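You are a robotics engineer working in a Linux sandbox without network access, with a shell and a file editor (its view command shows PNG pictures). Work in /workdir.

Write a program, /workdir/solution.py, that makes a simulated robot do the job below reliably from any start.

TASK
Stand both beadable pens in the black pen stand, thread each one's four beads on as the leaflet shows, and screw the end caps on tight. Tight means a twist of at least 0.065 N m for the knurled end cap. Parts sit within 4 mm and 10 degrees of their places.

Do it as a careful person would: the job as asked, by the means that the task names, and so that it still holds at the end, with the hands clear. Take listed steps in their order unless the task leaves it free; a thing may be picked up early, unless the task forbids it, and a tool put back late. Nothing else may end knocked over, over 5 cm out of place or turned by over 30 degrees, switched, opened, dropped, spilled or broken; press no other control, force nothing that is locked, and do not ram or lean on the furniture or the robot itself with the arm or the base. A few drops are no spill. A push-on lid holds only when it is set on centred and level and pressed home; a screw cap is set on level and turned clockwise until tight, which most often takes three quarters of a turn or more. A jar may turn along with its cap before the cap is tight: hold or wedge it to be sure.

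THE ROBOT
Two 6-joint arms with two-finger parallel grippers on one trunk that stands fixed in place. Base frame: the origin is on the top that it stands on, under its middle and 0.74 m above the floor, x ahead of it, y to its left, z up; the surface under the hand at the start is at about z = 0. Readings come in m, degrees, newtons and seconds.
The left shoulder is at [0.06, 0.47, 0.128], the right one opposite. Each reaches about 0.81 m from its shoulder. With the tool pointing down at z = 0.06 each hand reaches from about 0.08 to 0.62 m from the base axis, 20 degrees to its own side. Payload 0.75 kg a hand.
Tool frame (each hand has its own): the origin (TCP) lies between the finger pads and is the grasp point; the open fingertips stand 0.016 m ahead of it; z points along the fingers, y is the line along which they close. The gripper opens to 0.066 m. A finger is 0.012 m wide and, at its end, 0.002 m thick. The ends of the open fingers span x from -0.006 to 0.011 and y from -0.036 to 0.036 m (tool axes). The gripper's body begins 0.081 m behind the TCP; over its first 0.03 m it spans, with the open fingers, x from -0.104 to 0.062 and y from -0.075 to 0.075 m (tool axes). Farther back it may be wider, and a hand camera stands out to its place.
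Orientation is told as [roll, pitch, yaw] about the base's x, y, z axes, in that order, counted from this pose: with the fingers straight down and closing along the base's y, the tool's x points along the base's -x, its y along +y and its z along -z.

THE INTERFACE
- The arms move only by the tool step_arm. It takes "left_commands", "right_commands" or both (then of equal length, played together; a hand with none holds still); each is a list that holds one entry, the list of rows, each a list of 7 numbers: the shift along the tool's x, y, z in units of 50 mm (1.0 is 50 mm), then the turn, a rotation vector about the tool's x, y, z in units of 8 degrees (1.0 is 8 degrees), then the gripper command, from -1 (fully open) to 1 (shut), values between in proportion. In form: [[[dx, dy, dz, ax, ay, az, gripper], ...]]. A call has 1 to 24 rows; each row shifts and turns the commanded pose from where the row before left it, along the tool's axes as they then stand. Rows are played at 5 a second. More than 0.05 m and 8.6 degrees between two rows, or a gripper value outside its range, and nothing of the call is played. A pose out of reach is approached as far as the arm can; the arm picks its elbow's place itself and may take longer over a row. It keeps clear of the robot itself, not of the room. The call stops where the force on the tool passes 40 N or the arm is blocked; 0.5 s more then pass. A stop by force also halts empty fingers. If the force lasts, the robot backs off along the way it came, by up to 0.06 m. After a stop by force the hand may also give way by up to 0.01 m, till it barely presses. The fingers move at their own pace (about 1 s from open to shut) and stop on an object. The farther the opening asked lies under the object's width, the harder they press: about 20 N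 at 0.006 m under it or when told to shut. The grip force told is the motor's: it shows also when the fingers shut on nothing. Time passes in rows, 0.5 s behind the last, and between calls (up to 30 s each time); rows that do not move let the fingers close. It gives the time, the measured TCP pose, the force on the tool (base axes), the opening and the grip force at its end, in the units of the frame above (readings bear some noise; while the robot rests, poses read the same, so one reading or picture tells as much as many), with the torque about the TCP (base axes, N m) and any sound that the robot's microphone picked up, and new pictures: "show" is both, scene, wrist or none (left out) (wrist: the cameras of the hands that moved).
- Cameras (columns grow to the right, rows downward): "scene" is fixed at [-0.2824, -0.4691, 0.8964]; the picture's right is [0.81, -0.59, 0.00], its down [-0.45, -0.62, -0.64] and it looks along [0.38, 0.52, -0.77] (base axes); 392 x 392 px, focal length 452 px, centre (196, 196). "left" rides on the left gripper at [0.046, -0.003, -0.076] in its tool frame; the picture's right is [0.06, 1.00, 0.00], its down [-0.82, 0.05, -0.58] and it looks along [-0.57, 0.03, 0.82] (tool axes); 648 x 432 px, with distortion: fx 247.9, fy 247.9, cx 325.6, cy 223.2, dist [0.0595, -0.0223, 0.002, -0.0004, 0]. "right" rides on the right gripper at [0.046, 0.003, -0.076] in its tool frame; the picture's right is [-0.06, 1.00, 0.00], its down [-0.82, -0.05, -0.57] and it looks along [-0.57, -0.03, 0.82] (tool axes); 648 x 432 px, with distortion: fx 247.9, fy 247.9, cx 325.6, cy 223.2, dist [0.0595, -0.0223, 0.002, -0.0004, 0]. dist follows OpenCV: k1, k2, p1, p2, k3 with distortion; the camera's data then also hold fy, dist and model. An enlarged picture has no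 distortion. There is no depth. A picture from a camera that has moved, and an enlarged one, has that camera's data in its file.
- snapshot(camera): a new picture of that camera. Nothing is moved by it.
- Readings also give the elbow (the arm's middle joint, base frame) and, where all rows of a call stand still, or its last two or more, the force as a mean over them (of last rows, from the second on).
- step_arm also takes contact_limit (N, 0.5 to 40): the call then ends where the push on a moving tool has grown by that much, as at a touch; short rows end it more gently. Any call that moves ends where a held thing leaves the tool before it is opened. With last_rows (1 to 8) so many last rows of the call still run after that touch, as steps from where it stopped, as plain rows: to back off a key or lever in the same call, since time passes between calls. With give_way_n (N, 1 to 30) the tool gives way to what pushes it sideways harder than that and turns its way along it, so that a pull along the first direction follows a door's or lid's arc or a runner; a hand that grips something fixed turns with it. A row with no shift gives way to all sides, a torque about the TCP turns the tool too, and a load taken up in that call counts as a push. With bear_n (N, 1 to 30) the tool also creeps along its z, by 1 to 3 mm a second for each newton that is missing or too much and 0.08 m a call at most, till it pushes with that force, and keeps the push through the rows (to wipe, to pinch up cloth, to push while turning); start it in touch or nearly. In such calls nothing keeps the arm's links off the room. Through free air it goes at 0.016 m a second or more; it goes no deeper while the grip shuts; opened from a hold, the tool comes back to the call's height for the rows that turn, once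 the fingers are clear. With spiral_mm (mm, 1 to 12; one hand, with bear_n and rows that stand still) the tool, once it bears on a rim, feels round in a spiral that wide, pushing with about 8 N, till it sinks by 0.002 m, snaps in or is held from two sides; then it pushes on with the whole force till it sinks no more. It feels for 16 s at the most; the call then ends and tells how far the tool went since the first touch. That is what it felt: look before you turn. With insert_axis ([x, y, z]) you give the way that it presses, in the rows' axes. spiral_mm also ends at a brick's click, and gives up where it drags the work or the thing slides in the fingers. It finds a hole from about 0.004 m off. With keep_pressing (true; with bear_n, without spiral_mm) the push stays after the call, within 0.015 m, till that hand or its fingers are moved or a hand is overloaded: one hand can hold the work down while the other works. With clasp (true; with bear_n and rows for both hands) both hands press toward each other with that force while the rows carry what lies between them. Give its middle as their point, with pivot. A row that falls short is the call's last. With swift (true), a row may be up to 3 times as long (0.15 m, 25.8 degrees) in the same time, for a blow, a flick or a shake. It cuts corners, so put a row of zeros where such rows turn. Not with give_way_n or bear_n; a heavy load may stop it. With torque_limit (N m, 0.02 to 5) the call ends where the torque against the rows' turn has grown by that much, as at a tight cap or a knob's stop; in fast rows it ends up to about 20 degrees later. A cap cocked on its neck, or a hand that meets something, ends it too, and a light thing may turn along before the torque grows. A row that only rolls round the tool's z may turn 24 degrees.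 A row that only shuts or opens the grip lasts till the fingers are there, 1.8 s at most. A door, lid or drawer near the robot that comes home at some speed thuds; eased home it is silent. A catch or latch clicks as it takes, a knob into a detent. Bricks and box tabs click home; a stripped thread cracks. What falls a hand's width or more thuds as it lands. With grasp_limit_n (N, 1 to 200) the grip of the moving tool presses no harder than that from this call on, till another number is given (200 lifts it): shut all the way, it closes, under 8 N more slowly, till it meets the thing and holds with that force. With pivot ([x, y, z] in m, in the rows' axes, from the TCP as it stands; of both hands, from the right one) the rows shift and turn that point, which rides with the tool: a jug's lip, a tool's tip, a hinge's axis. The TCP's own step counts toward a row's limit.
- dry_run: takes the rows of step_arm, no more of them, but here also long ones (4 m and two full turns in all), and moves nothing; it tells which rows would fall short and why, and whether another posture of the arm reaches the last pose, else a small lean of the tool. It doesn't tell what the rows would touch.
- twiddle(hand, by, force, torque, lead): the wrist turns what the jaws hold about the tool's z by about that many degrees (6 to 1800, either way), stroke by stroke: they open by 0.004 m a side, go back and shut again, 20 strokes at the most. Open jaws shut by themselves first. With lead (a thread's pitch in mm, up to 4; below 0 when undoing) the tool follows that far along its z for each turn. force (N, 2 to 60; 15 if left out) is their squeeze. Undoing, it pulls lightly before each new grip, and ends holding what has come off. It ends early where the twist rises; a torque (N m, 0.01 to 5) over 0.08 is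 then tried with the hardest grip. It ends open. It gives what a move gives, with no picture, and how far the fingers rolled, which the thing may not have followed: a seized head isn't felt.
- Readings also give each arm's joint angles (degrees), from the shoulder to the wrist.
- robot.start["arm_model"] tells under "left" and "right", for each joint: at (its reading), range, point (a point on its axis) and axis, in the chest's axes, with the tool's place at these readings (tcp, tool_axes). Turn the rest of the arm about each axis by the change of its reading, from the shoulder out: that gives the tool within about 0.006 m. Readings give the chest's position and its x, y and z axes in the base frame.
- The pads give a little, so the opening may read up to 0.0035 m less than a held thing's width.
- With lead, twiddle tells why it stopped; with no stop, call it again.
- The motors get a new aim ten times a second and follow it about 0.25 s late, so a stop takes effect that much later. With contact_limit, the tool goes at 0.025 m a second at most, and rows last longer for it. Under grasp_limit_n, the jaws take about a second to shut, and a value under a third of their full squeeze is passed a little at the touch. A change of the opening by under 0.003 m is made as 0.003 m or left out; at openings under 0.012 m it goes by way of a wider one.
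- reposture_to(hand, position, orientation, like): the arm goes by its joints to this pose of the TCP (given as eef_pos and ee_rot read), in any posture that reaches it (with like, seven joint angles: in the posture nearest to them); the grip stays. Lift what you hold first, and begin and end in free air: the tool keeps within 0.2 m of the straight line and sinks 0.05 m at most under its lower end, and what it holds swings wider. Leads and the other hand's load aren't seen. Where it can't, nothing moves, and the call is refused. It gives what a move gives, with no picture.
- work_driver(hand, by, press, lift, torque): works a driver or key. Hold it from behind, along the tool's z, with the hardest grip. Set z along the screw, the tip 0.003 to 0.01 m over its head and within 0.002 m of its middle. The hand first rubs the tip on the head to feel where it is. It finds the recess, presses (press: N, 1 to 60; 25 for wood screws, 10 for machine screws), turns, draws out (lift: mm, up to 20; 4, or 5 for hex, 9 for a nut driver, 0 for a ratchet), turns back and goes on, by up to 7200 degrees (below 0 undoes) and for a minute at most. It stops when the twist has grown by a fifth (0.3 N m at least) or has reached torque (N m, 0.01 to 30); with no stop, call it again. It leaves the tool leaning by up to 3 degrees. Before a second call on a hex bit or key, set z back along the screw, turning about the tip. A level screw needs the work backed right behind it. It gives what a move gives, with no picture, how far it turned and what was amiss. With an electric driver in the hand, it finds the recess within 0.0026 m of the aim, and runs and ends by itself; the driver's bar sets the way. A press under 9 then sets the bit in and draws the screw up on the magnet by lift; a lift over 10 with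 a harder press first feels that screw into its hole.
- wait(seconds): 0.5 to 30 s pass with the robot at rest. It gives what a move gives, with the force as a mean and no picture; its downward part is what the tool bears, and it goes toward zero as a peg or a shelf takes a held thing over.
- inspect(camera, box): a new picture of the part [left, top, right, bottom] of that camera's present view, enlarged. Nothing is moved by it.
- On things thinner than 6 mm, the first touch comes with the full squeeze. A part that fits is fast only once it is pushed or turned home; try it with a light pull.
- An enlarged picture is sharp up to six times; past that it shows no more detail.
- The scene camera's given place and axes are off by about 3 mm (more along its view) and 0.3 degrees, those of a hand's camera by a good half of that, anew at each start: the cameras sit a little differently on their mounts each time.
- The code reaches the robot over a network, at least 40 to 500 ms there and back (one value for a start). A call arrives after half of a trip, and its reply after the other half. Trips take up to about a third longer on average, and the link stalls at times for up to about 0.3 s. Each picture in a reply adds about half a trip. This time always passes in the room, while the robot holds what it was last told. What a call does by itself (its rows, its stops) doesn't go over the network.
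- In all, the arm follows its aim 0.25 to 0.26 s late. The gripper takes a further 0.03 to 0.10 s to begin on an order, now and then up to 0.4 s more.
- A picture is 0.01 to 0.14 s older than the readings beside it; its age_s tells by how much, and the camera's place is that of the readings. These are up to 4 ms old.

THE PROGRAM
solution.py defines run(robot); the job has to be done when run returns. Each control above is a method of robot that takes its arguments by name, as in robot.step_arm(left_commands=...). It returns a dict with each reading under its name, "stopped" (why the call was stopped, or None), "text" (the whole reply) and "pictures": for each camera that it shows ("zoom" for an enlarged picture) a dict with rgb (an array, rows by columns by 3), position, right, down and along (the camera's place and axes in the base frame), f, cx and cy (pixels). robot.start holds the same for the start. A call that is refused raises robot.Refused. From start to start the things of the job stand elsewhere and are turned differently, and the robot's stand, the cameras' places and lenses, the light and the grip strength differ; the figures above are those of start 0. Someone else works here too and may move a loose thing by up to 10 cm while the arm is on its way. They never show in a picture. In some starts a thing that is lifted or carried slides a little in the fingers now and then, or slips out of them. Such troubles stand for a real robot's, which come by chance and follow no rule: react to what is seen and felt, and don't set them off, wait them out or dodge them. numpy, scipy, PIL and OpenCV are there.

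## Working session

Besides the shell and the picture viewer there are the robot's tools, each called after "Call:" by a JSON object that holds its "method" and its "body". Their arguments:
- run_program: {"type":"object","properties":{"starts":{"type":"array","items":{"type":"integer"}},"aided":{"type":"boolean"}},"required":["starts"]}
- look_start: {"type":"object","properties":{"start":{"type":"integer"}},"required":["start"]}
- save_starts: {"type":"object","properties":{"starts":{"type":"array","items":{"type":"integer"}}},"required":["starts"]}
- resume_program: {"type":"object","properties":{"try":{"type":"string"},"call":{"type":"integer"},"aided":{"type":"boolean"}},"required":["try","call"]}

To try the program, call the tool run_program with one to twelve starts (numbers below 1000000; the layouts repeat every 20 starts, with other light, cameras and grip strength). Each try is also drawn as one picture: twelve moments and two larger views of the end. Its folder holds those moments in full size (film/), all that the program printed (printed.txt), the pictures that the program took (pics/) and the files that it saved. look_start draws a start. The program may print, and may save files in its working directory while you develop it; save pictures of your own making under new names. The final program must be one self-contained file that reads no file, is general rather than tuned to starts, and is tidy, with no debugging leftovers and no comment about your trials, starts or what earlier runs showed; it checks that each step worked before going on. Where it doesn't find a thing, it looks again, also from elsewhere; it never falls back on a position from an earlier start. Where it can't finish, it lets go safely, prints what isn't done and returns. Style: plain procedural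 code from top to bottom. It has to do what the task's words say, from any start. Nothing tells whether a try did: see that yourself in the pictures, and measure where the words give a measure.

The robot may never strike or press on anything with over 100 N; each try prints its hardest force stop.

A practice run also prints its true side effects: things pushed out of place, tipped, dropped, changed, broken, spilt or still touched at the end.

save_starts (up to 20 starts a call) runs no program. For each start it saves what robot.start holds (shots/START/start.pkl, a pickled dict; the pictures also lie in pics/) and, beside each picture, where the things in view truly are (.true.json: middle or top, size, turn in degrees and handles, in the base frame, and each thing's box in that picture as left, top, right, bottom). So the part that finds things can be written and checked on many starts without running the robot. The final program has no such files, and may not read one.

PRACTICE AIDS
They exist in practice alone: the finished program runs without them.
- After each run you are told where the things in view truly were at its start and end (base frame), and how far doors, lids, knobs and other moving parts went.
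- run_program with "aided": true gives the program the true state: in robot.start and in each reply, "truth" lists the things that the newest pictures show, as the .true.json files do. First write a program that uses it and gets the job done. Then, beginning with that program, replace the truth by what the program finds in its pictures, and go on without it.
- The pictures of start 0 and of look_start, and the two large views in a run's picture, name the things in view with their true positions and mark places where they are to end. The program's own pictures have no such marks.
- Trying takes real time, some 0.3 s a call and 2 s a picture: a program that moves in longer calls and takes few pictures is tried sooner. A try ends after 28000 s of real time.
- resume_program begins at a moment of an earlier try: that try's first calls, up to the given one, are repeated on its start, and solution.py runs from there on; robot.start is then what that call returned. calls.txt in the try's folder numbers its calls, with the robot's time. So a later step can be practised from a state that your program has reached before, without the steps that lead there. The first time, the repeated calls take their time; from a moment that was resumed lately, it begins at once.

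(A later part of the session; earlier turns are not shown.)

Call:
{"method": "run_program", "body": {"starts": [104,107,112,115,116], "aided": true}}

```text
start 104: the program ran to its end; ended at 310 s after 163 calls; force stops 0; side effects: none; picture: runs/019_start104/film.png
truly, at the start (base frame, m): black pen stand middle [0.265, -0.04, 0.024], turned -84.0 degrees; pink beadable pen middle [0.308, 0.135, 0.078], turned -90.0 degrees; purple round bead middle [0.276, -0.216, 0.014], turned 7.0 degrees; gold spacer bead middle [0.344, 0.221, 0.004], turned -157.0 degrees; white faceted bead middle [0.299, -0.305, 0.013], turned -113.0 degrees; red round bead middle [0.292, 0.066, 0.014], turned -163.0 degrees; teal beadable pen middle [0.308, -0.245, 0.078], turned -90.0 degrees; blue round bead middle [0.244, 0.093, 0.014], turned 112.0 degrees; yellow faceted bead middle [0.163, 0.16, 0.013], turned 61.0 degrees; silver spacer bead middle [0.311, -0.198, 0.01], turned -104.0 degrees; green round bead middle [0.255, -0.286, 0.014], turned -68.0 degrees; knurled end cap middle [0.342, 0.043, 0.007], turned -139.0 degrees; bead board middle [0.25, 0.135, 0.025], turned -90.0 degrees; beaded pens leaflet middle [0.505, -0.024, 0.133], turned -83.0 degrees; bead board middle [0.25, -0.245, 0.025], turned -90.0 degrees; pink t-shirt middle [0.512, -0.511, 0.026], its own corners (two of the hem, then the upper outer ends) [[0.53, -0.518, 0.001], [0.496, -0.46, 0.001], [0.474, -0.424, 0.005], [0.579, -0.584, 0.001]], the middle of its top edge [0.511, -0.396, 0.001], 24% lying open
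truly, at the end (base frame, m): black pen stand middle [0.265, -0.04, 0.024], turned -84.0 degrees; pink beadable pen middle [0.308, 0.135, 0.078], turned -90.0 degrees; purple round bead middle [0.276, -0.216, 0.014], turned 7.0 degrees; gold spacer bead middle [0.344, 0.221, 0.004], turned -157.0 degrees; white faceted bead middle [0.299, -0.305, 0.013], turned -113.0 degrees; red round bead middle [0.292, 0.066, 0.014], turned -163.0 degrees; teal beadable pen middle [0.308, -0.245, 0.078], turned -90.0 degrees; blue round bead middle [0.244, 0.093, 0.014], turned 112.0 degrees; yellow faceted bead middle [0.163, 0.16, 0.013], turned 61.0 degrees; silver spacer bead middle [0.311, -0.198, 0.01], turned -104.0 degrees; green round bead middle [0.255, -0.286, 0.014], turned -68.0 degrees; knurled end cap middle [0.342, 0.043, 0.007], turned -139.0 degrees; knurled end cap middle [0.144, -0.221, 0.007], turned -82.0 degrees; bead board middle [0.25, -0.245, 0.025], turned -90.0 degrees; bead board middle [0.25, 0.135, 0.025], turned -90.0 degrees; beaded pens leaflet middle [0.505, -0.024, 0.133], turned -83.0 degrees
26 [array([243.7, 133.1]), array([ 241. , -247.8])] [array([-0.9, -0.1, -0.8,  1.3,  1.5,  4.8]), array([ 0.3, -0.1,  0.2, -1.9,  3.2, -0. ])]

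start 107: the program ran to its end; ended at 263 s after 170 calls; force stops 0; side effects: none; picture: runs/019_start107/film.png
truly, at the start (base frame, m): black pen stand middle [0.157, 0.002, 0.024], turned -88.0 degrees; pink beadable pen middle [0.208, 0.185, 0.078], turned -90.0 degrees; purple round bead middle [0.083, -0.319, 0.008], turned -4.0 degrees; gold spacer bead middle [0.168, 0.098, 0.007], turned 77.0 degrees; white faceted bead middle [0.17, -0.123, 0.013], turned -90.0 degrees; red round bead middle [0.082, 0.25, 0.014], turned 128.0 degrees; teal beadable pen middle [0.208, -0.195, 0.078], turned -90.0 degrees; blue round bead middle [0.267, 0.197, 0.008], turned 156.0 degrees; yellow faceted bead middle [0.073, 0.17, 0.013], turned -166.0 degrees; silver spacer bead middle [0.234, -0.137, 0.01], turned -42.0 degrees; green round bead middle [0.198, -0.295, 0.008], turned 85.0 degrees; knurled end cap middle [0.25, 0.099, 0.007], turned 167.0 degrees; knurled end cap middle [0.098, -0.19, 0.013], turned 98.0 degrees; pink t-shirt middle [0.412, -0.461, 0.026], its own corners (two of the hem, then the upper outer ends) [[0.43, -0.468, 0.001], [0.396, -0.41, 0.001], [0.374, -0.374, 0.005], [0.479, -0.534, 0.001]], the middle of its top edge [0.411, -0.346, 0.001], 24% lying open; beaded pens leaflet middle [0.429, -0.057, 0.133], turned -89.0 degrees; bead board middle [0.15, -0.195, 0.025], turned -90.0 degrees
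truly, at the end (base frame, m): black pen stand middle [0.157, 0.002, 0.024], turned -88.0 degrees; pink beadable pen middle [0.208, 0.185, 0.078], turned -90.0 degrees; purple round bead middle [0.083, -0.319, 0.008], turned -4.0 degrees; gold spacer bead middle [0.168, 0.098, 0.007], turned 77.0 degrees; white faceted bead middle [0.17, -0.123, 0.013], turned -90.0 degrees; red round bead middle [0.082, 0.25, 0.014], turned 128.0 degrees; teal beadable pen middle [0.208, -0.195, 0.078], turned -90.0 degrees; blue round bead middle [0.267, 0.197, 0.008], turned 156.0 degrees; yellow faceted bead middle [0.073, 0.17, 0.013], turned -166.0 degrees; silver spacer bead middle [0.234, -0.137, 0.01], turned -42.0 degrees; green round bead middle [0.198, -0.295, 0.008], turned 85.0 degrees; knurled end cap middle [0.25, 0.099, 0.007], turned 167.0 degrees; knurled end cap middle [0.137, -0.244, 0.013], turned 73.0 degrees; bead board middle [0.15, -0.195, 0.025], turned -90.0 degrees; beaded pens leaflet middle [0.429, -0.057, 0.133], turned -89.0 degrees; bead board middle [0.15, 0.185, 0.025], turned -90.0 degrees
25 [array([150.4, 184.1]), array([ 147.3, -196. ])] [array([-0.8, -0.3, -2.1,  1.4,  0.1,  1.6]), array([-0.3,  0.1, -0.1, -0.2,  1.2,  2.5])]

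start 112: the program ran to its end; ended at 301 s after 172 calls; force stops 0; side effects: none; picture: runs/019_start112/film.png
truly, at the start (base frame, m): black pen stand middle [0.215, -0.001, 0.024], turned -94.0 degrees; pink beadable pen middle [0.258, 0.185, 0.078], turned -90.0 degrees; purple round bead middle [0.174, -0.143, 0.014], turned -94.0 degrees; gold spacer bead middle [0.238, 0.1, 0.007], turned -120.0 degrees; white faceted bead middle [0.285, -0.288, 0.008], turned -124.0 degrees; red round bead middle [0.211, 0.221, 0.014], turned 124.0 degrees; teal beadable pen middle [0.258, -0.195, 0.078], turned -90.0 degrees; blue round bead middle [0.283, 0.119, 0.014], turned 177.0 degrees; yellow faceted bead middle [0.248, 0.145, 0.013], turned 157.0 degrees; silver spacer bead middle [0.282, -0.152, 0.01], turned -10.0 degrees; green round bead middle [0.168, -0.192, 0.014], turned -176.0 degrees; knurled end cap middle [0.298, 0.192, 0.007], turned 147.0 degrees; knurled end cap middle [0.096, -0.267, 0.007], turned 95.0 degrees; bead board middle [0.2, -0.195, 0.025], turned -90.0 degrees; bead board middle [0.2, 0.185, 0.025], turned -90.0 degrees; pink t-shirt middle [0.462, -0.461, 0.026], its own corners (two of the hem, then the upper outer ends) [[0.48, -0.468, 0.001], [0.446, -0.41, 0.001], [0.424, -0.374, 0.005], [0.529, -0.534, 0.001]], the middle of its top edge [0.461, -0.346, 0.001], 24% lying open
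truly, at the end (base frame, m): black pen stand middle [0.215, -0.001, 0.024], turned -94.0 degrees; pink beadable pen middle [0.258, 0.185, 0.078], turned -90.0 degrees; purple round bead middle [0.221, -0.179, 0.014], turned -110.0 degrees; gold spacer bead middle [0.238, 0.1, 0.007], turned -120.0 degrees; white faceted bead middle [0.285, -0.288, 0.008], turned -124.0 degrees; red round bead middle [0.211, 0.221, 0.014], turned 124.0 degrees; teal beadable pen middle [0.258, -0.195, 0.078], turned -90.0 degrees; blue round bead middle [0.283, 0.119, 0.014], turned 177.0 degrees; yellow faceted bead middle [0.248, 0.145, 0.013], turned 157.0 degrees; silver spacer bead middle [0.282, -0.152, 0.01], turned -10.0 degrees; green round bead middle [0.168, -0.192, 0.014], turned -176.0 degrees; knurled end cap middle [0.096, -0.267, 0.007], turned 95.0 degrees; bead board middle [0.2, -0.195, 0.025], turned -90.0 degrees; bead board middle [0.2, 0.185, 0.025], turned -90.0 degrees; pink t-shirt middle [0.462, -0.461, 0.026], its own corners (two of the hem, then the upper outer ends) [[0.48, -0.468, 0.001], [0.446, -0.41, 0.001], [0.424, -0.374, 0.005], [0.529, -0.534, 0.001]], the middle of its top edge [0.461, -0.346, 0.001], 24% lying open
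25 [array([206. , 186.1]), array([ 207.8, -193.7])] [array([-0.9,  0. , -1.3,  3.6, -2. ,  4. ]), array([ 0.1, -0.1,  0.3,  0.7, -2.8,  0.4])]

start 115: the program ran to its end; ended at 260 s after 149 calls; force stops 0; side effects: none; picture: runs/019_start115/film.png
truly, at the start (base frame, m): black pen stand middle [0.3, 0.01, 0.024], turned -88.0 degrees; pink beadable pen middle [0.358, 0.185, 0.078], turned -90.0 degrees; purple round bead middle [0.343, -0.243, 0.014], turned 148.0 degrees; gold spacer bead middle [0.395, 0.131, 0.007], turned -42.0 degrees; white faceted bead middle [0.289, -0.151, 0.013], turned -111.0 degrees; red round bead middle [0.327, 0.131, 0.014], turned 58.0 degrees; teal beadable pen middle [0.358, -0.195, 0.078], turned -90.0 degrees; blue round bead middle [0.309, 0.168, 0.014], turned -176.0 degrees; yellow faceted bead middle [0.195, 0.266, 0.007], turned 20.0 degrees; silver spacer bead middle [0.204, -0.242, 0.007], turned -21.0 degrees; green round bead middle [0.379, -0.127, 0.014], turned -179.0 degrees; knurled end cap middle [0.258, 0.139, 0.013], turned 45.0 degrees; knurled end cap middle [0.194, -0.165, 0.007], turned 83.0 degrees; bead board middle [0.3, -0.195, 0.025], turned -90.0 degrees; bead board middle [0.3, 0.185, 0.025], turned -90.0 degrees; beaded pens leaflet middle [0.56, -0.104, 0.133], turned -103.0 degrees
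truly, at the end (base frame, m): black pen stand middle [0.3, 0.01, 0.024], turned -88.0 degrees; pink beadable pen middle [0.358, 0.185, 0.078], turned -90.0 degrees; purple round bead middle [0.343, -0.243, 0.014], turned 148.0 degrees; gold spacer bead middle [0.395, 0.131, 0.007], turned -42.0 degrees; white faceted bead middle [0.289, -0.151, 0.013], turned -111.0 degrees; red round bead middle [0.327, 0.131, 0.014], turned 58.0 degrees; teal beadable pen middle [0.358, -0.195, 0.078], turned -90.0 degrees; blue round bead middle [0.309, 0.168, 0.014], turned -176.0 degrees; yellow faceted bead middle [0.195, 0.266, 0.007], turned 20.0 degrees; silver spacer bead middle [0.204, -0.242, 0.007], turned -21.0 degrees; green round bead middle [0.379, -0.127, 0.014], turned -179.0 degrees; knurled end cap middle [0.258, 0.139, 0.013], turned 45.0 degrees; knurled end cap middle [0.194, -0.165, 0.007], turned 83.0 degrees; bead board middle [0.3, -0.195, 0.025], turned -90.0 degrees; beaded pens leaflet middle [0.56, -0.104, 0.133], turned -103.0 degrees; bead board middle [0.3, 0.185, 0.025], turned -90.0 degrees
26 [array([303.8, 180.5]), array([ 300.1, -200.7])] [array([-0.3, -0.1, -0.1, -1.2, -1.5, -2.2]), array([ 0.8, -0.4,  0.4, -3.7, -0.6, -0.8])]

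start 116: the program ran to its end; ended at 294 s after 171 calls; force stops 0; side effects: none; picture: runs/019_start116/film.png
truly, at the start (base frame, m): black pen stand middle [0.228, -0.112, 0.024], turned -84.0 degrees; pink beadable pen middle [0.258, 0.085, 0.078], turned -90.0 degrees; purple round bead middle [0.269, -0.358, 0.014], turned -38.0 degrees; white faceted bead middle [0.081, -0.336, 0.007], turned -74.0 degrees; red round bead middle [0.25, -0.013, 0.008], turned -15.0 degrees; teal beadable pen middle [0.258, -0.295, 0.078], turned -90.0 degrees; blue round bead middle [0.236, 0.146, 0.014], turned 69.0 degrees; yellow faceted bead middle [0.29, 0.177, 0.008], turned 155.0 degrees; silver spacer bead middle [0.241, -0.261, 0.01], turned 3.0 degrees; green round bead middle [0.222, -0.297, 0.014], turned -159.0 degrees; knurled end cap middle [0.207, 0.016, 0.013], turned -79.0 degrees; knurled end cap middle [0.158, -0.294, 0.013], turned -91.0 degrees; bead board middle [0.2, -0.295, 0.025], turned -90.0 degrees; pink t-shirt middle [0.462, -0.561, 0.026], its own corners (two of the hem, then the upper outer ends) [[0.48, -0.568, 0.001], [0.446, -0.51, 0.001], [0.424, -0.474, 0.005], [0.529, -0.634, 0.001]], the middle of its top edge [0.462, -0.446, 0.001], 24% lying open; folded teal t-shirt middle [0.396, 0.778, 0.031], turned -89.0 degrees; folded purple t-shirt middle [0.403, 0.779, 0.01], turned -91.0 degrees
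truly, at the end (base frame, m): black pen stand middle [0.228, -0.112, 0.024], turned -84.0 degrees; pink beadable pen middle [0.258, 0.085, 0.078], turned -90.0 degrees; purple round bead middle [0.269, -0.358, 0.014], turned -38.0 degrees; white faceted bead middle [0.081, -0.336, 0.007], turned -74.0 degrees; red round bead middle [0.25, -0.013, 0.008], turned -15.0 degrees; teal beadable pen middle [0.258, -0.295, 0.078], turned -90.0 degrees; blue round bead middle [0.236, 0.146, 0.014], turned 69.0 degrees; yellow faceted bead middle [0.29, 0.177, 0.008], turned 155.0 degrees; silver spacer bead middle [0.241, -0.261, 0.01], turned 3.0 degrees; green round bead middle [0.222, -0.297, 0.014], turned -159.0 degrees; knurled end cap middle [0.207, 0.016, 0.013], turned -79.0 degrees; knurled end cap middle [0.158, -0.294, 0.013], turned -91.0 degrees; bead board middle [0.2, -0.295, 0.025], turned -90.0 degrees; bead board middle [0.2, 0.085, 0.025], turned -90.0 degrees; beaded pens leaflet middle [0.461, -0.008, 0.133], turned -102.0 degrees; pink t-shirt middle [0.462, -0.561, 0.026], its own corners (two of the hem, then the upper outer ends) [[0.48, -0.568, 0.001], [0.446, -0.51, 0.001], [0.424, -0.474, 0.005], [0.529, -0.634, 0.001]], the middle of its top edge [0.462, -0.446, 0.001], 24% lying open
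24 [array([195.1,  86.3]), array([ 198.3, -294.9])] [array([-0. ,  0.2, -0.3,  0.8,  2.4,  2.6]), array([ 1.3,  0.5, -0. , -2.4, -0.1, -1.1])]
```

```bash
cd /workdir; ls; ls dev dev/src runs; wc -l dev/src/*.py
```

```text
dev
pics
runs
shots
solution.py
start0
tmp
dev:
an_cal.py
an_lag.py
base0.py
base1.py
base2.py
calib.py
calib2.py
exp13.py
exp16.py
exp17.py
exp18.py
fing.py
harness.py
kin.py
lib.py
logs.py
mont.py
plot.py
src

dev/src:
10_core.py
20_vision.py
30_plan.py
40_calibrate.py

runs:
002_start1
003_start1
004_start1
005_start1
006_start1
007_start1
008_start1
008_start21
009_start1
010_start2
011_start1
012_start1
013_start1
014_start1
015_start1
016_start1
017_start14
018_start9
019_start104
019_start107
019_start112
019_start115
019_start116
  244 dev/src/10_core.py
  222 dev/src/20_vision.py
  141 dev/src/30_plan.py
   66 dev/src/40_calibrate.py
  673 total
```

```bash
cd /workdir/dev; cat src/10_core.py
```

```text
import cv2
import numpy as np
from scipy.spatial.transform import Rotation

rad, deg = np.radians, np.degrees
X, Y, Z = np.eye(3)
MM = 0.001

# Geometry. A pose is a pair (position, rotation matrix).

DOWN = np.diag([-1.0, 1.0, -1.0])


def norm(v):
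    return np.sqrt(np.square(v).sum(-1))


def unit(v):
    return v / (norm(v)[..., None] + 1e-12)


def turn(vector):
    return cv2.Rodrigues(np.asarray(vector, float))[0]


def turn_of(R):
    return Rotation.from_matrix(R).as_rotvec()


def turn_between(a, b):
    """The least turn that takes direction a to direction b."""
    pivot = np.cross(a, b) + 1e-9 * X
    return turn(unit(pivot) * np.arctan2(norm(pivot), a @ b))


def angle_between(a, b):
    return deg(np.arccos(np.clip(a @ b, -1, 1)))


def compose(a, b):
    return a[0] + a[1] @ b[0], a[1] @ b[1]


def inverse(pose):
    return -pose[1].T @ pose[0], pose[1].T


def shifted(pose, shift):
    return pose[0] + shift, pose[1]


def changed(pose, change):
    return pose[0] + change[:3], turn(change[3:]) @ pose[1]


def change_between(a, b):
    return np.r_[b[0] - a[0], turn_of(b[1] @ a[1].T)]


def level_pose(x, y, z, yaw):
    return np.array([x, y, z]), turn(Z * yaw)


def tool_turn(yaw, pitch):
    """The tool's rotation; with both angles at 0 degrees the fingers point down."""
    return turn(Z * rad(yaw)) @ turn(Y * rad(pitch)) @ DOWN


# Arms. Joint angles go waist, shoulder, elbow, forearm roll, wrist pitch, wrist roll.

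JOINTS = [0, 1, 3, 4, 5, 6]
FLANGE = np.array([[0.0, 0, 1], [0, 1, 0], [-1, 0, 0]])
CRANK = np.arctan(0.2)
SLACK = rad([0.3, 0.55, 0.5, 0.15, 0.12, 0.2])
FULL_OPENING = 66 * MM


def new_arm(robot, name):
    model = robot.start["arm_model"][name]
    points = np.array(model["point"])
    side = -np.sign(model["axis"][0][2])
    signs = np.array([-side, 1, 1, -side, 1, -side])
    arm = {
        "name": name,
        "side": side,
        "shoulder": points[1] + robot.start["chest position"],
        "upper": norm(points[3] - points[1]),
        "fore": norm(points[5] - points[3]),
        "hand": norm(model["tcp"] - points[5]),
        "limits": np.sort(rad(model["range"])[JOINTS] * signs[:, None]),
        "offset": np.zeros(6),
        "flex": np.zeros(6),
        "mount": np.zeros(6),
        "slack": SLACK.copy(),
        "way": np.zeros(6),
        "grip": -1.0,
        "load": None,
    }
    take_readings(arm, robot.start)
    arm["aim"] = arm["q"]
    arm["camera"] = camera_on_tool(arm, robot.start["pictures"][name])
    return arm


def links(arm, q):
    """The tool's pose, and for each joint a point on its axis and that axis."""
    waist = turn(Z * q[0])
    elbow = arm["shoulder"] + waist @ turn(Y * (q[1] + CRANK)) @ Z * arm["upper"]
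    fore = waist @ turn(Y * (q[1] + q[2] - np.pi / 2))
    wrist = elbow + fore[:, 0] * arm["fore"]
    rolled = fore @ turn(X * q[3])
    R = rolled @ turn(Y * q[4]) @ turn(X * q[5]) @ FLANGE
    axes = np.array([Z, waist[:, 1], waist[:, 1], fore[:, 0], rolled[:, 1], R[:, 2]])
    pivots = np.array([arm["shoulder"], arm["shoulder"], elbow, wrist, wrist, wrist])
    return (wrist + R[:, 2] * arm["hand"], R), pivots, axes


def pose_at(arm, q):
    return links(arm, q)[0]


def joints_for(arm, pose):
    """Joint angles for a pose of the tool; out of reach the elbow comes out straight."""
    p, R = pose
    reach = p - R[:, 2] * arm["hand"] - arm["shoulder"]
    a, b, d = arm["upper"], arm["fore"], norm(reach)
    inner = np.arccos(np.clip([(a * a + d * d - b * b) / (2 * a * d), (a * a + b * b - d * d) / (2 * a * b)], -1, 1))
    waist = np.arctan2(reach[1], reach[0])
    shoulder = np.arctan2(norm(reach[:2]), reach[2]) - inner[0] - CRANK
    elbow = np.pi - inner[1] + CRANK
    M = (turn(Z * waist) @ turn(Y * (shoulder + elbow - np.pi / 2))).T @ R @ FLANGE.T
    wrist = np.arctan2(M[1, 0], -M[2, 0]), np.arccos(np.clip(M[0, 0], -1, 1)), np.arctan2(M[0, 1], M[0, 2])
    return np.array([waist, shoulder, elbow, *wrist])


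def weight_on_joints(arm, q):
    """Roughly the torque, in N m, that the arm's own weight puts on each joint."""
    (p, R), pivots, axes = links(arm, q)
    centres = np.array([pivots[1:3].mean(0), pivots[2:4].mean(0), p - R @ [0.012, 0, 0.11]])
    newtons = np.array([[0, 0, 0], [8, 7, 8], [0, 7, 8], [0, 0, 8], [0, 0, 8], [0, 0, 8]])
    levers = newtons @ centres - newtons.sum(1)[:, None] * pivots
    return (np.cross(levers, -Z) * axes).sum(1)


def reading_error(arm, q):
    return arm["offset"] + arm["flex"] * weight_on_joints(arm, q)


def true_joints(arm):
    return arm["q"] + reading_error(arm, arm["q"])


def tool_pose(arm):
    return pose_at(arm, true_joints(arm))


def take_readings(arm, reply):
    name = arm["name"]
    R = Rotation.from_euler("xyz", reply[name + "_ee_rot"], degrees=True).as_matrix() @ DOWN
    arm["read"] = np.array(reply[name + "_eef_pos"]), R
    arm["q"] = joints_for(arm, arm["read"])
    arm["width"] = reply[name + "_grip_width"]
    arm["force"] = np.array(reply[name + "_force"])


def fix_aim(robot, arm):
    """Rows count from the commanded pose, which no reading tells; this makes it the pose that was read at the start."""
    name = arm["name"]
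    take_readings(arm, robot.reposture_to(hand=name, position=robot.start[name + "_eef_pos"],
                                          orientation=robot.start[name + "_ee_rot"],
                                          like=robot.start[name + "_joint angles"]))


def play(robot, arm, aims, **options):
    """Sends the aims as rows; gives why they were stopped, or None."""
    poses = [pose_at(arm, q) for q in [arm["aim"], *aims]]
    moves = [compose(inverse(a), b) for a, b in zip(poses, poses[1:])]
    rows = [[*map(float, p / 0.05), *map(float, deg(turn_of(R)) / 8), arm["grip"]] for p, R in moves]
    arm["aim"] = aims[-1]
    for first in range(0, len(rows), 24):
        reply = robot.step_arm(**{arm["name"] + "_commands": [rows[first:first + 24]]}, **options)
        take_readings(arm, reply)
        if reply["stopped"] or "out of reach" in reply["text"]:
            arm["aim"], arm["way"] = arm["q"], np.zeros(6)
            return reply["stopped"] or "out of reach"
    return None


def steps_between(arm, a, b, stride):
    """Even steps from joint angles a to b, each short enough for one row."""
    count = 1
    while True:
        path = np.linspace(a, b, count + 1)
        poses = [pose_at(arm, q) for q in path]
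        changes = np.array([change_between(u, v) for u, v in zip(poses, poses[1:])])
        excess = max(norm(changes[:, :3]).max() / stride, norm(changes[:, 3:]).max() / rad(8))
        if excess <= 1:
            return list(path[1:])
        count = max(count + 1, int(count * excess))


def drive(robot, arm, stations, stride=0.035, **options):
    """Moves through true joint angles. Each joint's aim leads it by the slack that its friction takes."""
    last = true_joints(arm)
    rest = arm["aim"] - arm["q"] - arm["slack"] * arm["way"]
    aims = [arm["aim"]]
    for q in stations:
        arm["way"] = np.where(np.abs(q - last) > rad(0.02), np.sign(q - last), arm["way"])
        aim = q - reading_error(arm, q - arm["offset"]) + rest + arm["slack"] * arm["way"]
        aims += steps_between(arm, aims[-1], aim, stride)
        last = q
    return play(robot, arm, aims[1:], **options)


def line_between(arm, start, goal):
    change = change_between(start, goal)
    count = int(norm(change[:3]) / 0.025) + 1
    return [joints_for(arm, changed(start, change * (k + 1) / count)) for k in range(count)]


def slide(robot, arm, goal, stride=0.02, **options):
    """Moves the tool to a pose along a straight line."""
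    return drive(robot, arm, line_between(arm, tool_pose(arm), goal), stride, **options)


def trim(robot, arm, point, target, within=0.6 * MM, tries=6):
    """Brings a point of the tool onto a target, by the joints with the finest step; gives what is left."""
    used = [1, 3, 4]
    for attempt in range(tries + 1):
        q = true_joints(arm)
        (p, R), pivots, axes = links(arm, q)
        error = target - (p + R @ point)
        if attempt == tries or (norm(error[:2]) < within and abs(error[2]) < 2 * within):
            return error
        sweeps = np.cross(axes[used], p + R @ point - pivots[used])
        turns = np.linalg.solve(sweeps.T, error)
        turns *= np.abs(turns) * norm(sweeps) > within * np.array([1.4, 0.6, 0.6])
        q[used] += 0.8 * np.clip(turns, -rad(2), rad(2))
        drive(robot, arm, [q])


def set_opening(robot, arm, opening, **options):
    arm["grip"] = float(1 - 2 * opening / FULL_OPENING)
    return play(robot, arm, [arm["aim"]], **options)
```

```bash
cd /workdir/dev; cat src/20_vision.py
```

```text
# Shapes. A shape is a list of convex solids along its own z axis; lengths are given in mm.

def ring(radius, height, sides):
    angles = (np.arange(sides) + 0.5) * 2 * np.pi / sides
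    return np.c_[radius * np.cos(angles), radius * np.sin(angles), np.full(sides, height)] * MM


def lathe(profile, rims=(), sides=32):
    """A turned solid from (radius, height) pairs, with rims (radius, height, facing) on its ends."""
    return {"corners": np.vstack([ring(r, h, sides) for r, h in profile]),
            "rims": [(ring(r, h, sides), facing) for r, h, facing in rims]}


def rectangle(length, width, height, x=0):
    return (np.array([[1, 1, 0], [-1, 1, 0], [-1, -1, 0], [1, -1, 0]]) * [length, width, 0] / 2 + [x, 0, height]) * MM


def slab(length, width, bottom, top, rims=(), x=0):
    return {"corners": np.vstack([rectangle(length, width, h, x) for h in (bottom, top)]),
            "rims": [(rim, 1) for rim in rims]}


MAT = [slab(176, 156, 5, 6)]
FINGER = np.array([[8, 0, 16], [8, 1.5, 16], [-2, 0, 16], [-2, 1.5, 16], [30, 23, -54], [31, 4, -60],
                   [-26, 4, -69], [-26, 23, -60], [25, 25, -80], [-21, 4, -80]]) * MM


# Pictures. A view is one undistorted picture with the place of its camera.

def camera_on_tool(arm, picture):
    axes = np.stack([picture["right"], picture["down"], picture["along"]], 1)
    return compose(inverse(arm["read"]), (np.array(picture["position"]), Rotation.from_matrix(axes).as_matrix()))


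def placed(view):
    """Sets the view's camera by its arm's present calibration."""
    arm = view["arm"]
    view["tool"] = pose_at(arm, view["q"] + reading_error(arm, view["q"]))
    view["camera"] = compose(view["tool"], changed(view["on_tool"], arm["mount"]))
    return view


def view_of(arm, picture):
    view = placed({"arm": arm, "q": arm["q"], "width": arm["width"], "on_tool": camera_on_tool(arm, picture),
                   "rgb": picture["rgb"], "f": picture["f"], "centre": np.array([picture["cx"], picture["cy"]]) - 0.5})
    view["hidden"] = np.zeros(view["rgb"].shape[:2], np.uint8)
    for side in (-1, 1):
        blot(view, view["hidden"], spread(view["tool"], (FINGER + Y * arm["width"] / 2) * [1, side, 1]), 0.8 * MM)
    return view


def look(robot, arm, point=None, span=0.0):
    """A new view from the hand's camera, enlarged to show a span of that height round the point."""
    lens = robot.start["pictures"][arm["name"]]
    size = np.array(lens["rgb"].shape[1::-1])
    corner, box = np.zeros(2), size
    if point is not None:
        p, R = compose(tool_pose(arm), changed(arm["camera"], arm["mount"]))
        ahead = (point - p) @ R
        box = size * np.clip(lens["f"] * span * norm(ahead) / ahead[2] ** 2 / size[1], 1 / 6, 1)
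        corner = np.clip(lens["f"] * ahead[:2] / ahead[2] + [lens["cx"], lens["cy"]] - box / 2, 0, size - box)
    reply = robot.inspect(camera=arm["name"], box=[int(v) for v in (*corner, *(corner + box))])
    return view_of(arm, reply["pictures"]["zoom"])


def spread(pose, points):
    return pose[0] + points @ pose[1].T


def project(view, points):
    ahead = (points - view["camera"][0]) @ view["camera"][1]
    return view["f"] * ahead[..., :2] / np.maximum(ahead[..., 2:], 5 * MM) + view["centre"]


def pixels_per_metre(view, point):
    return view["f"] / norm(point - view["camera"][0])


def blot(view, mask, points, margin):
    """Marks where a convex solid, grown by the margin, shows in the picture."""
    outline = cv2.convexHull(np.round(project(view, points)).astype(np.int32))
    cv2.fillConvexPoly(mask, outline, 1)
    cv2.polylines(mask, [outline], True, 1, 1 + int(2 * margin * pixels_per_metre(view, points.mean(0))))


def sample(image, pixels):
    pixels = pixels.astype(np.float32)
    return cv2.remap(image, pixels[..., 0], pixels[..., 1], cv2.INTER_LINEAR, borderMode=cv2.BORDER_REPLICATE)


def in_sight(view, pixels, hidden=None):
    hidden = view["hidden"] if hidden is None else hidden
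    size = np.array(hidden.shape[::-1])
    column, row = np.moveaxis(np.clip(pixels, 0, size - 1).astype(int), -1, 0)
    return ((pixels > 3) & (pixels < size - 4)).all(-1) & (hidden[row, column] == 0)


def along_loop(view, loop, step):
    """Points at even steps in the picture round a closed loop, and the loop's way at each."""
    ends = np.vstack([loop, loop[:1]])
    run = np.r_[0, np.cumsum(norm(np.diff(project(view, ends), axis=0)))]
    marks = np.linspace(0, run[-1], int(np.clip(run[-1] / step, 8, 300)), endpoint=False) + 0.01 * step
    side = np.clip(np.searchsorted(run, marks) - 1, 0, len(loop) - 1)
    ways = ends[side + 1] - ends[side]
    return ends[side] + ways * ((marks - run[side]) / (run[side + 1] - run[side] + 1e-9))[:, None], unit(ways)


def edges_of(view, shape, pose, step):
    """Where the shape's outlines and rims should show: points, their pixels and the normals there."""
    eye = (view["camera"][0] - pose[0]) @ pose[1]
    found, nearer = [], []
    for solid in sorted(shape, key=lambda solid: abs(solid["corners"][:, 2].mean() - eye[2])):
        corners = spread(pose, solid["corners"])
        pixels = project(view, corners).astype(np.float32)
        order = cv2.convexHull(pixels, returnPoints=False)[:, 0]
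        loops = [corners[order]] + [spread(pose, rim) for rim, facing in solid["rims"] if (eye[2] - rim[0, 2]) * facing > 0]
        for index, loop in enumerate(loops):
            points, ways = along_loop(view, loop, step)
            at = project(view, points)
            keep = inside_by(at, pixels[order]) > 1 if index else np.ones(len(at), bool)
            for outline in nearer:
                keep &= inside_by(at, outline) < -1
            ahead = unit(project(view, points + ways * 1e-4) - at)
            found.append((points[keep], at[keep], ahead[keep, ::-1] * [1, -1]))
        nearer.append(pixels[order])
    return [np.vstack(part) for part in zip(*found)]


def inside_by(pixels, outline):
    """How many pixels deep each point lies inside a convex outline."""
    inward = unit(np.roll(outline, -1, 0) - outline)[:, ::-1] * [-1, 1]
    return (pixels @ inward.T - (outline * inward).sum(1)).min(1)


def nearest_edges(image, pixels, normals, reach, grain):
    """For each point, how far along its normal the likeliest edge lies, and how strong that is."""
    places = np.linspace(-reach - grain, reach + grain, 2 * int(np.clip(2 * reach / grain, 4, 40)) + 5)
    line = pixels[:, None] + normals[:, None] * places[:, None]
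    across, aside = normals[:, None] * grain, normals[:, None, ::-1] * [1, -1] * grain
    slope = sum(sample(image, line + across + k * aside) - sample(image, line - across + k * aside) for k in (-1.5, 0, 1.5))
    drift = sample(image, line + aside) - sample(image, line - aside)
    strength = norm(slope) / 3
    inner = strength[:, 1:-1]
    peaks = (inner >= strength[:, :-2]) & (inner > strength[:, 2:]) & (norm(drift)[:, 1:-1] < inner)
    best = (peaks * np.sqrt(inner) * np.exp(-0.7 * (places[1:-1] / reach) ** 2)).argmax(1)
    before, top, after = (strength[np.arange(len(best)), best + k] for k in range(3))
    between = 0.5 * (before - after) / np.minimum(before - 2 * top + after, -1e-6)
    return places[best + 1] + np.clip(between, -1, 1) * (places[1] - places[0]), top * peaks.any(1)


def fit(views, shape, guess, doubt, reach, held=False):
    """Lays a shape onto the edges in the views. Doubt (m and rad, in base axes) tells how far the guess may be
    off; edges are sought within the reach. Gives the pose, the share of edges found and the information matrix."""
    pose, prior = guess, np.diag(1 / np.square(doubt)) if np.ndim(doubt) == 1 else np.linalg.inv(doubt)
    images = [cv2.GaussianBlur(view["rgb"].astype(np.float32), (0, 0), 0.8) for view in views]
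    for shrink in (1, 0.8, 0.6, 0.45, 0.3, 0.2, 0.12, 0.08):
        rows, misses, strengths, widths = [], [], [], []
        for view, image in zip(views, images):
            scale = pixels_per_metre(view, pose[0])
            points, pixels, normals = edges_of(view, shape, pose, 6)
            seen = in_sight(view, pixels, view["hidden"] * (not held))
            points, pixels, normals = points[seen], pixels[seen], normals[seen]
            if len(points) < 12:
                return guess, 0.0, prior
            width = max(reach * scale * shrink, 2.0)
            miss, strength = nearest_edges(image, pixels, normals, width, max(1.0, width / 12))
            p, R = view["camera"]
            pull = np.c_[normals * view["f"], -((pixels - view["centre"]) * normals).sum(1)] @ R.T
            pull /= ((points - p) @ R[:, 2])[:, None]
            rows.append(np.c_[pull, np.cross(points - pose[0], pull)])
            misses.append(miss)
            strengths.append(strength)
            widths.append(np.full(len(miss), width))
        rows, misses, strengths, widths = (np.concatenate(part) for part in (rows, misses, strengths, widths))
        trust = np.clip(strengths / 10 - 0.3, 0, 1) / (0.5 * widths) ** 2
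        step = np.zeros(6)
        for _ in range(5):
            weights = trust / (1 + ((misses - rows @ step) / (0.35 * widths)) ** 2) ** 2
            information = rows.T @ (rows * weights[:, None])
            step = np.linalg.solve(information + prior, rows.T @ (weights * misses) - prior @ change_between(guess, pose))
        pose = changed(pose, step)
    return pose, np.mean((np.abs(misses - rows @ step) < 1.2) & (strengths > 5)), information + prior


# The table seen from above

def table_grid(centre, size, cell, height):
    x, y = (centre[k] + np.arange(-size[k] / 2, size[k] / 2, cell) for k in (0, 1))
    return np.stack([*np.meshgrid(x, y), np.full((len(y), len(x)), height)], -1)


def woodiness(view):
    """1 where the picture shows bare wood, 0 where it shows something grey, black or white."""
    warmth = cv2.GaussianBlur(view["rgb"][..., 0].astype(np.float32) - view["rgb"][..., 2], (0, 0), 1)
    return np.clip(warmth / (0.5 * np.percentile(warmth[view["hidden"] == 0], 85) + 1e-6) - 0.4, 0, 1)


def find_rectangle(views, size, height, centre, extent, yaws, open_side=False):
    """The level rectangle of that size that stands out best from the wood round it, and by how much (0 to 1).
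    With open_side, its side toward +x is not looked for."""
    cell, band = 2 * MM, 8 * MM
    grid = table_grid(centre, np.add(extent, norm(np.array(size)) + 2 * band), cell, height)
    wood = np.full(grid.shape[:2], -1, np.float32)
    for view in views:
        pixels = project(view, grid)
        wood = np.maximum(wood, np.where(in_sight(view, pixels), sample(woodiness(view), pixels), -1))
    wood = np.where(wood < 0, 0, wood - 0.5).astype(np.float32)
    half = int((norm(np.array(size)) / 2 + band) / cell)
    patch = table_grid([0, 0], [(2 * half + 0.5) * cell] * 2, cell, 0)
    patch -= patch[half, half]
    best = 0.0, None
    for yaw in yaws:
        local = (patch @ turn(Z * yaw))[..., :2]
        beyond = (np.abs(local) - np.array(size) / 2).max(-1)
        template = np.sign(beyond) * (np.abs(beyond) < band) * ((local[..., 0] < 0) | (not open_side))
        scores = cv2.matchTemplate(wood, template.astype(np.float32), cv2.TM_CCORR) * 2 / np.abs(template).sum()
        _, score, _, (column, row) = cv2.minMaxLoc(scores)
        if score > best[0]:
            best = score, level_pose(*grid[row + half, column + half, :2], 0, yaw)
    return best[1], best[0]
```

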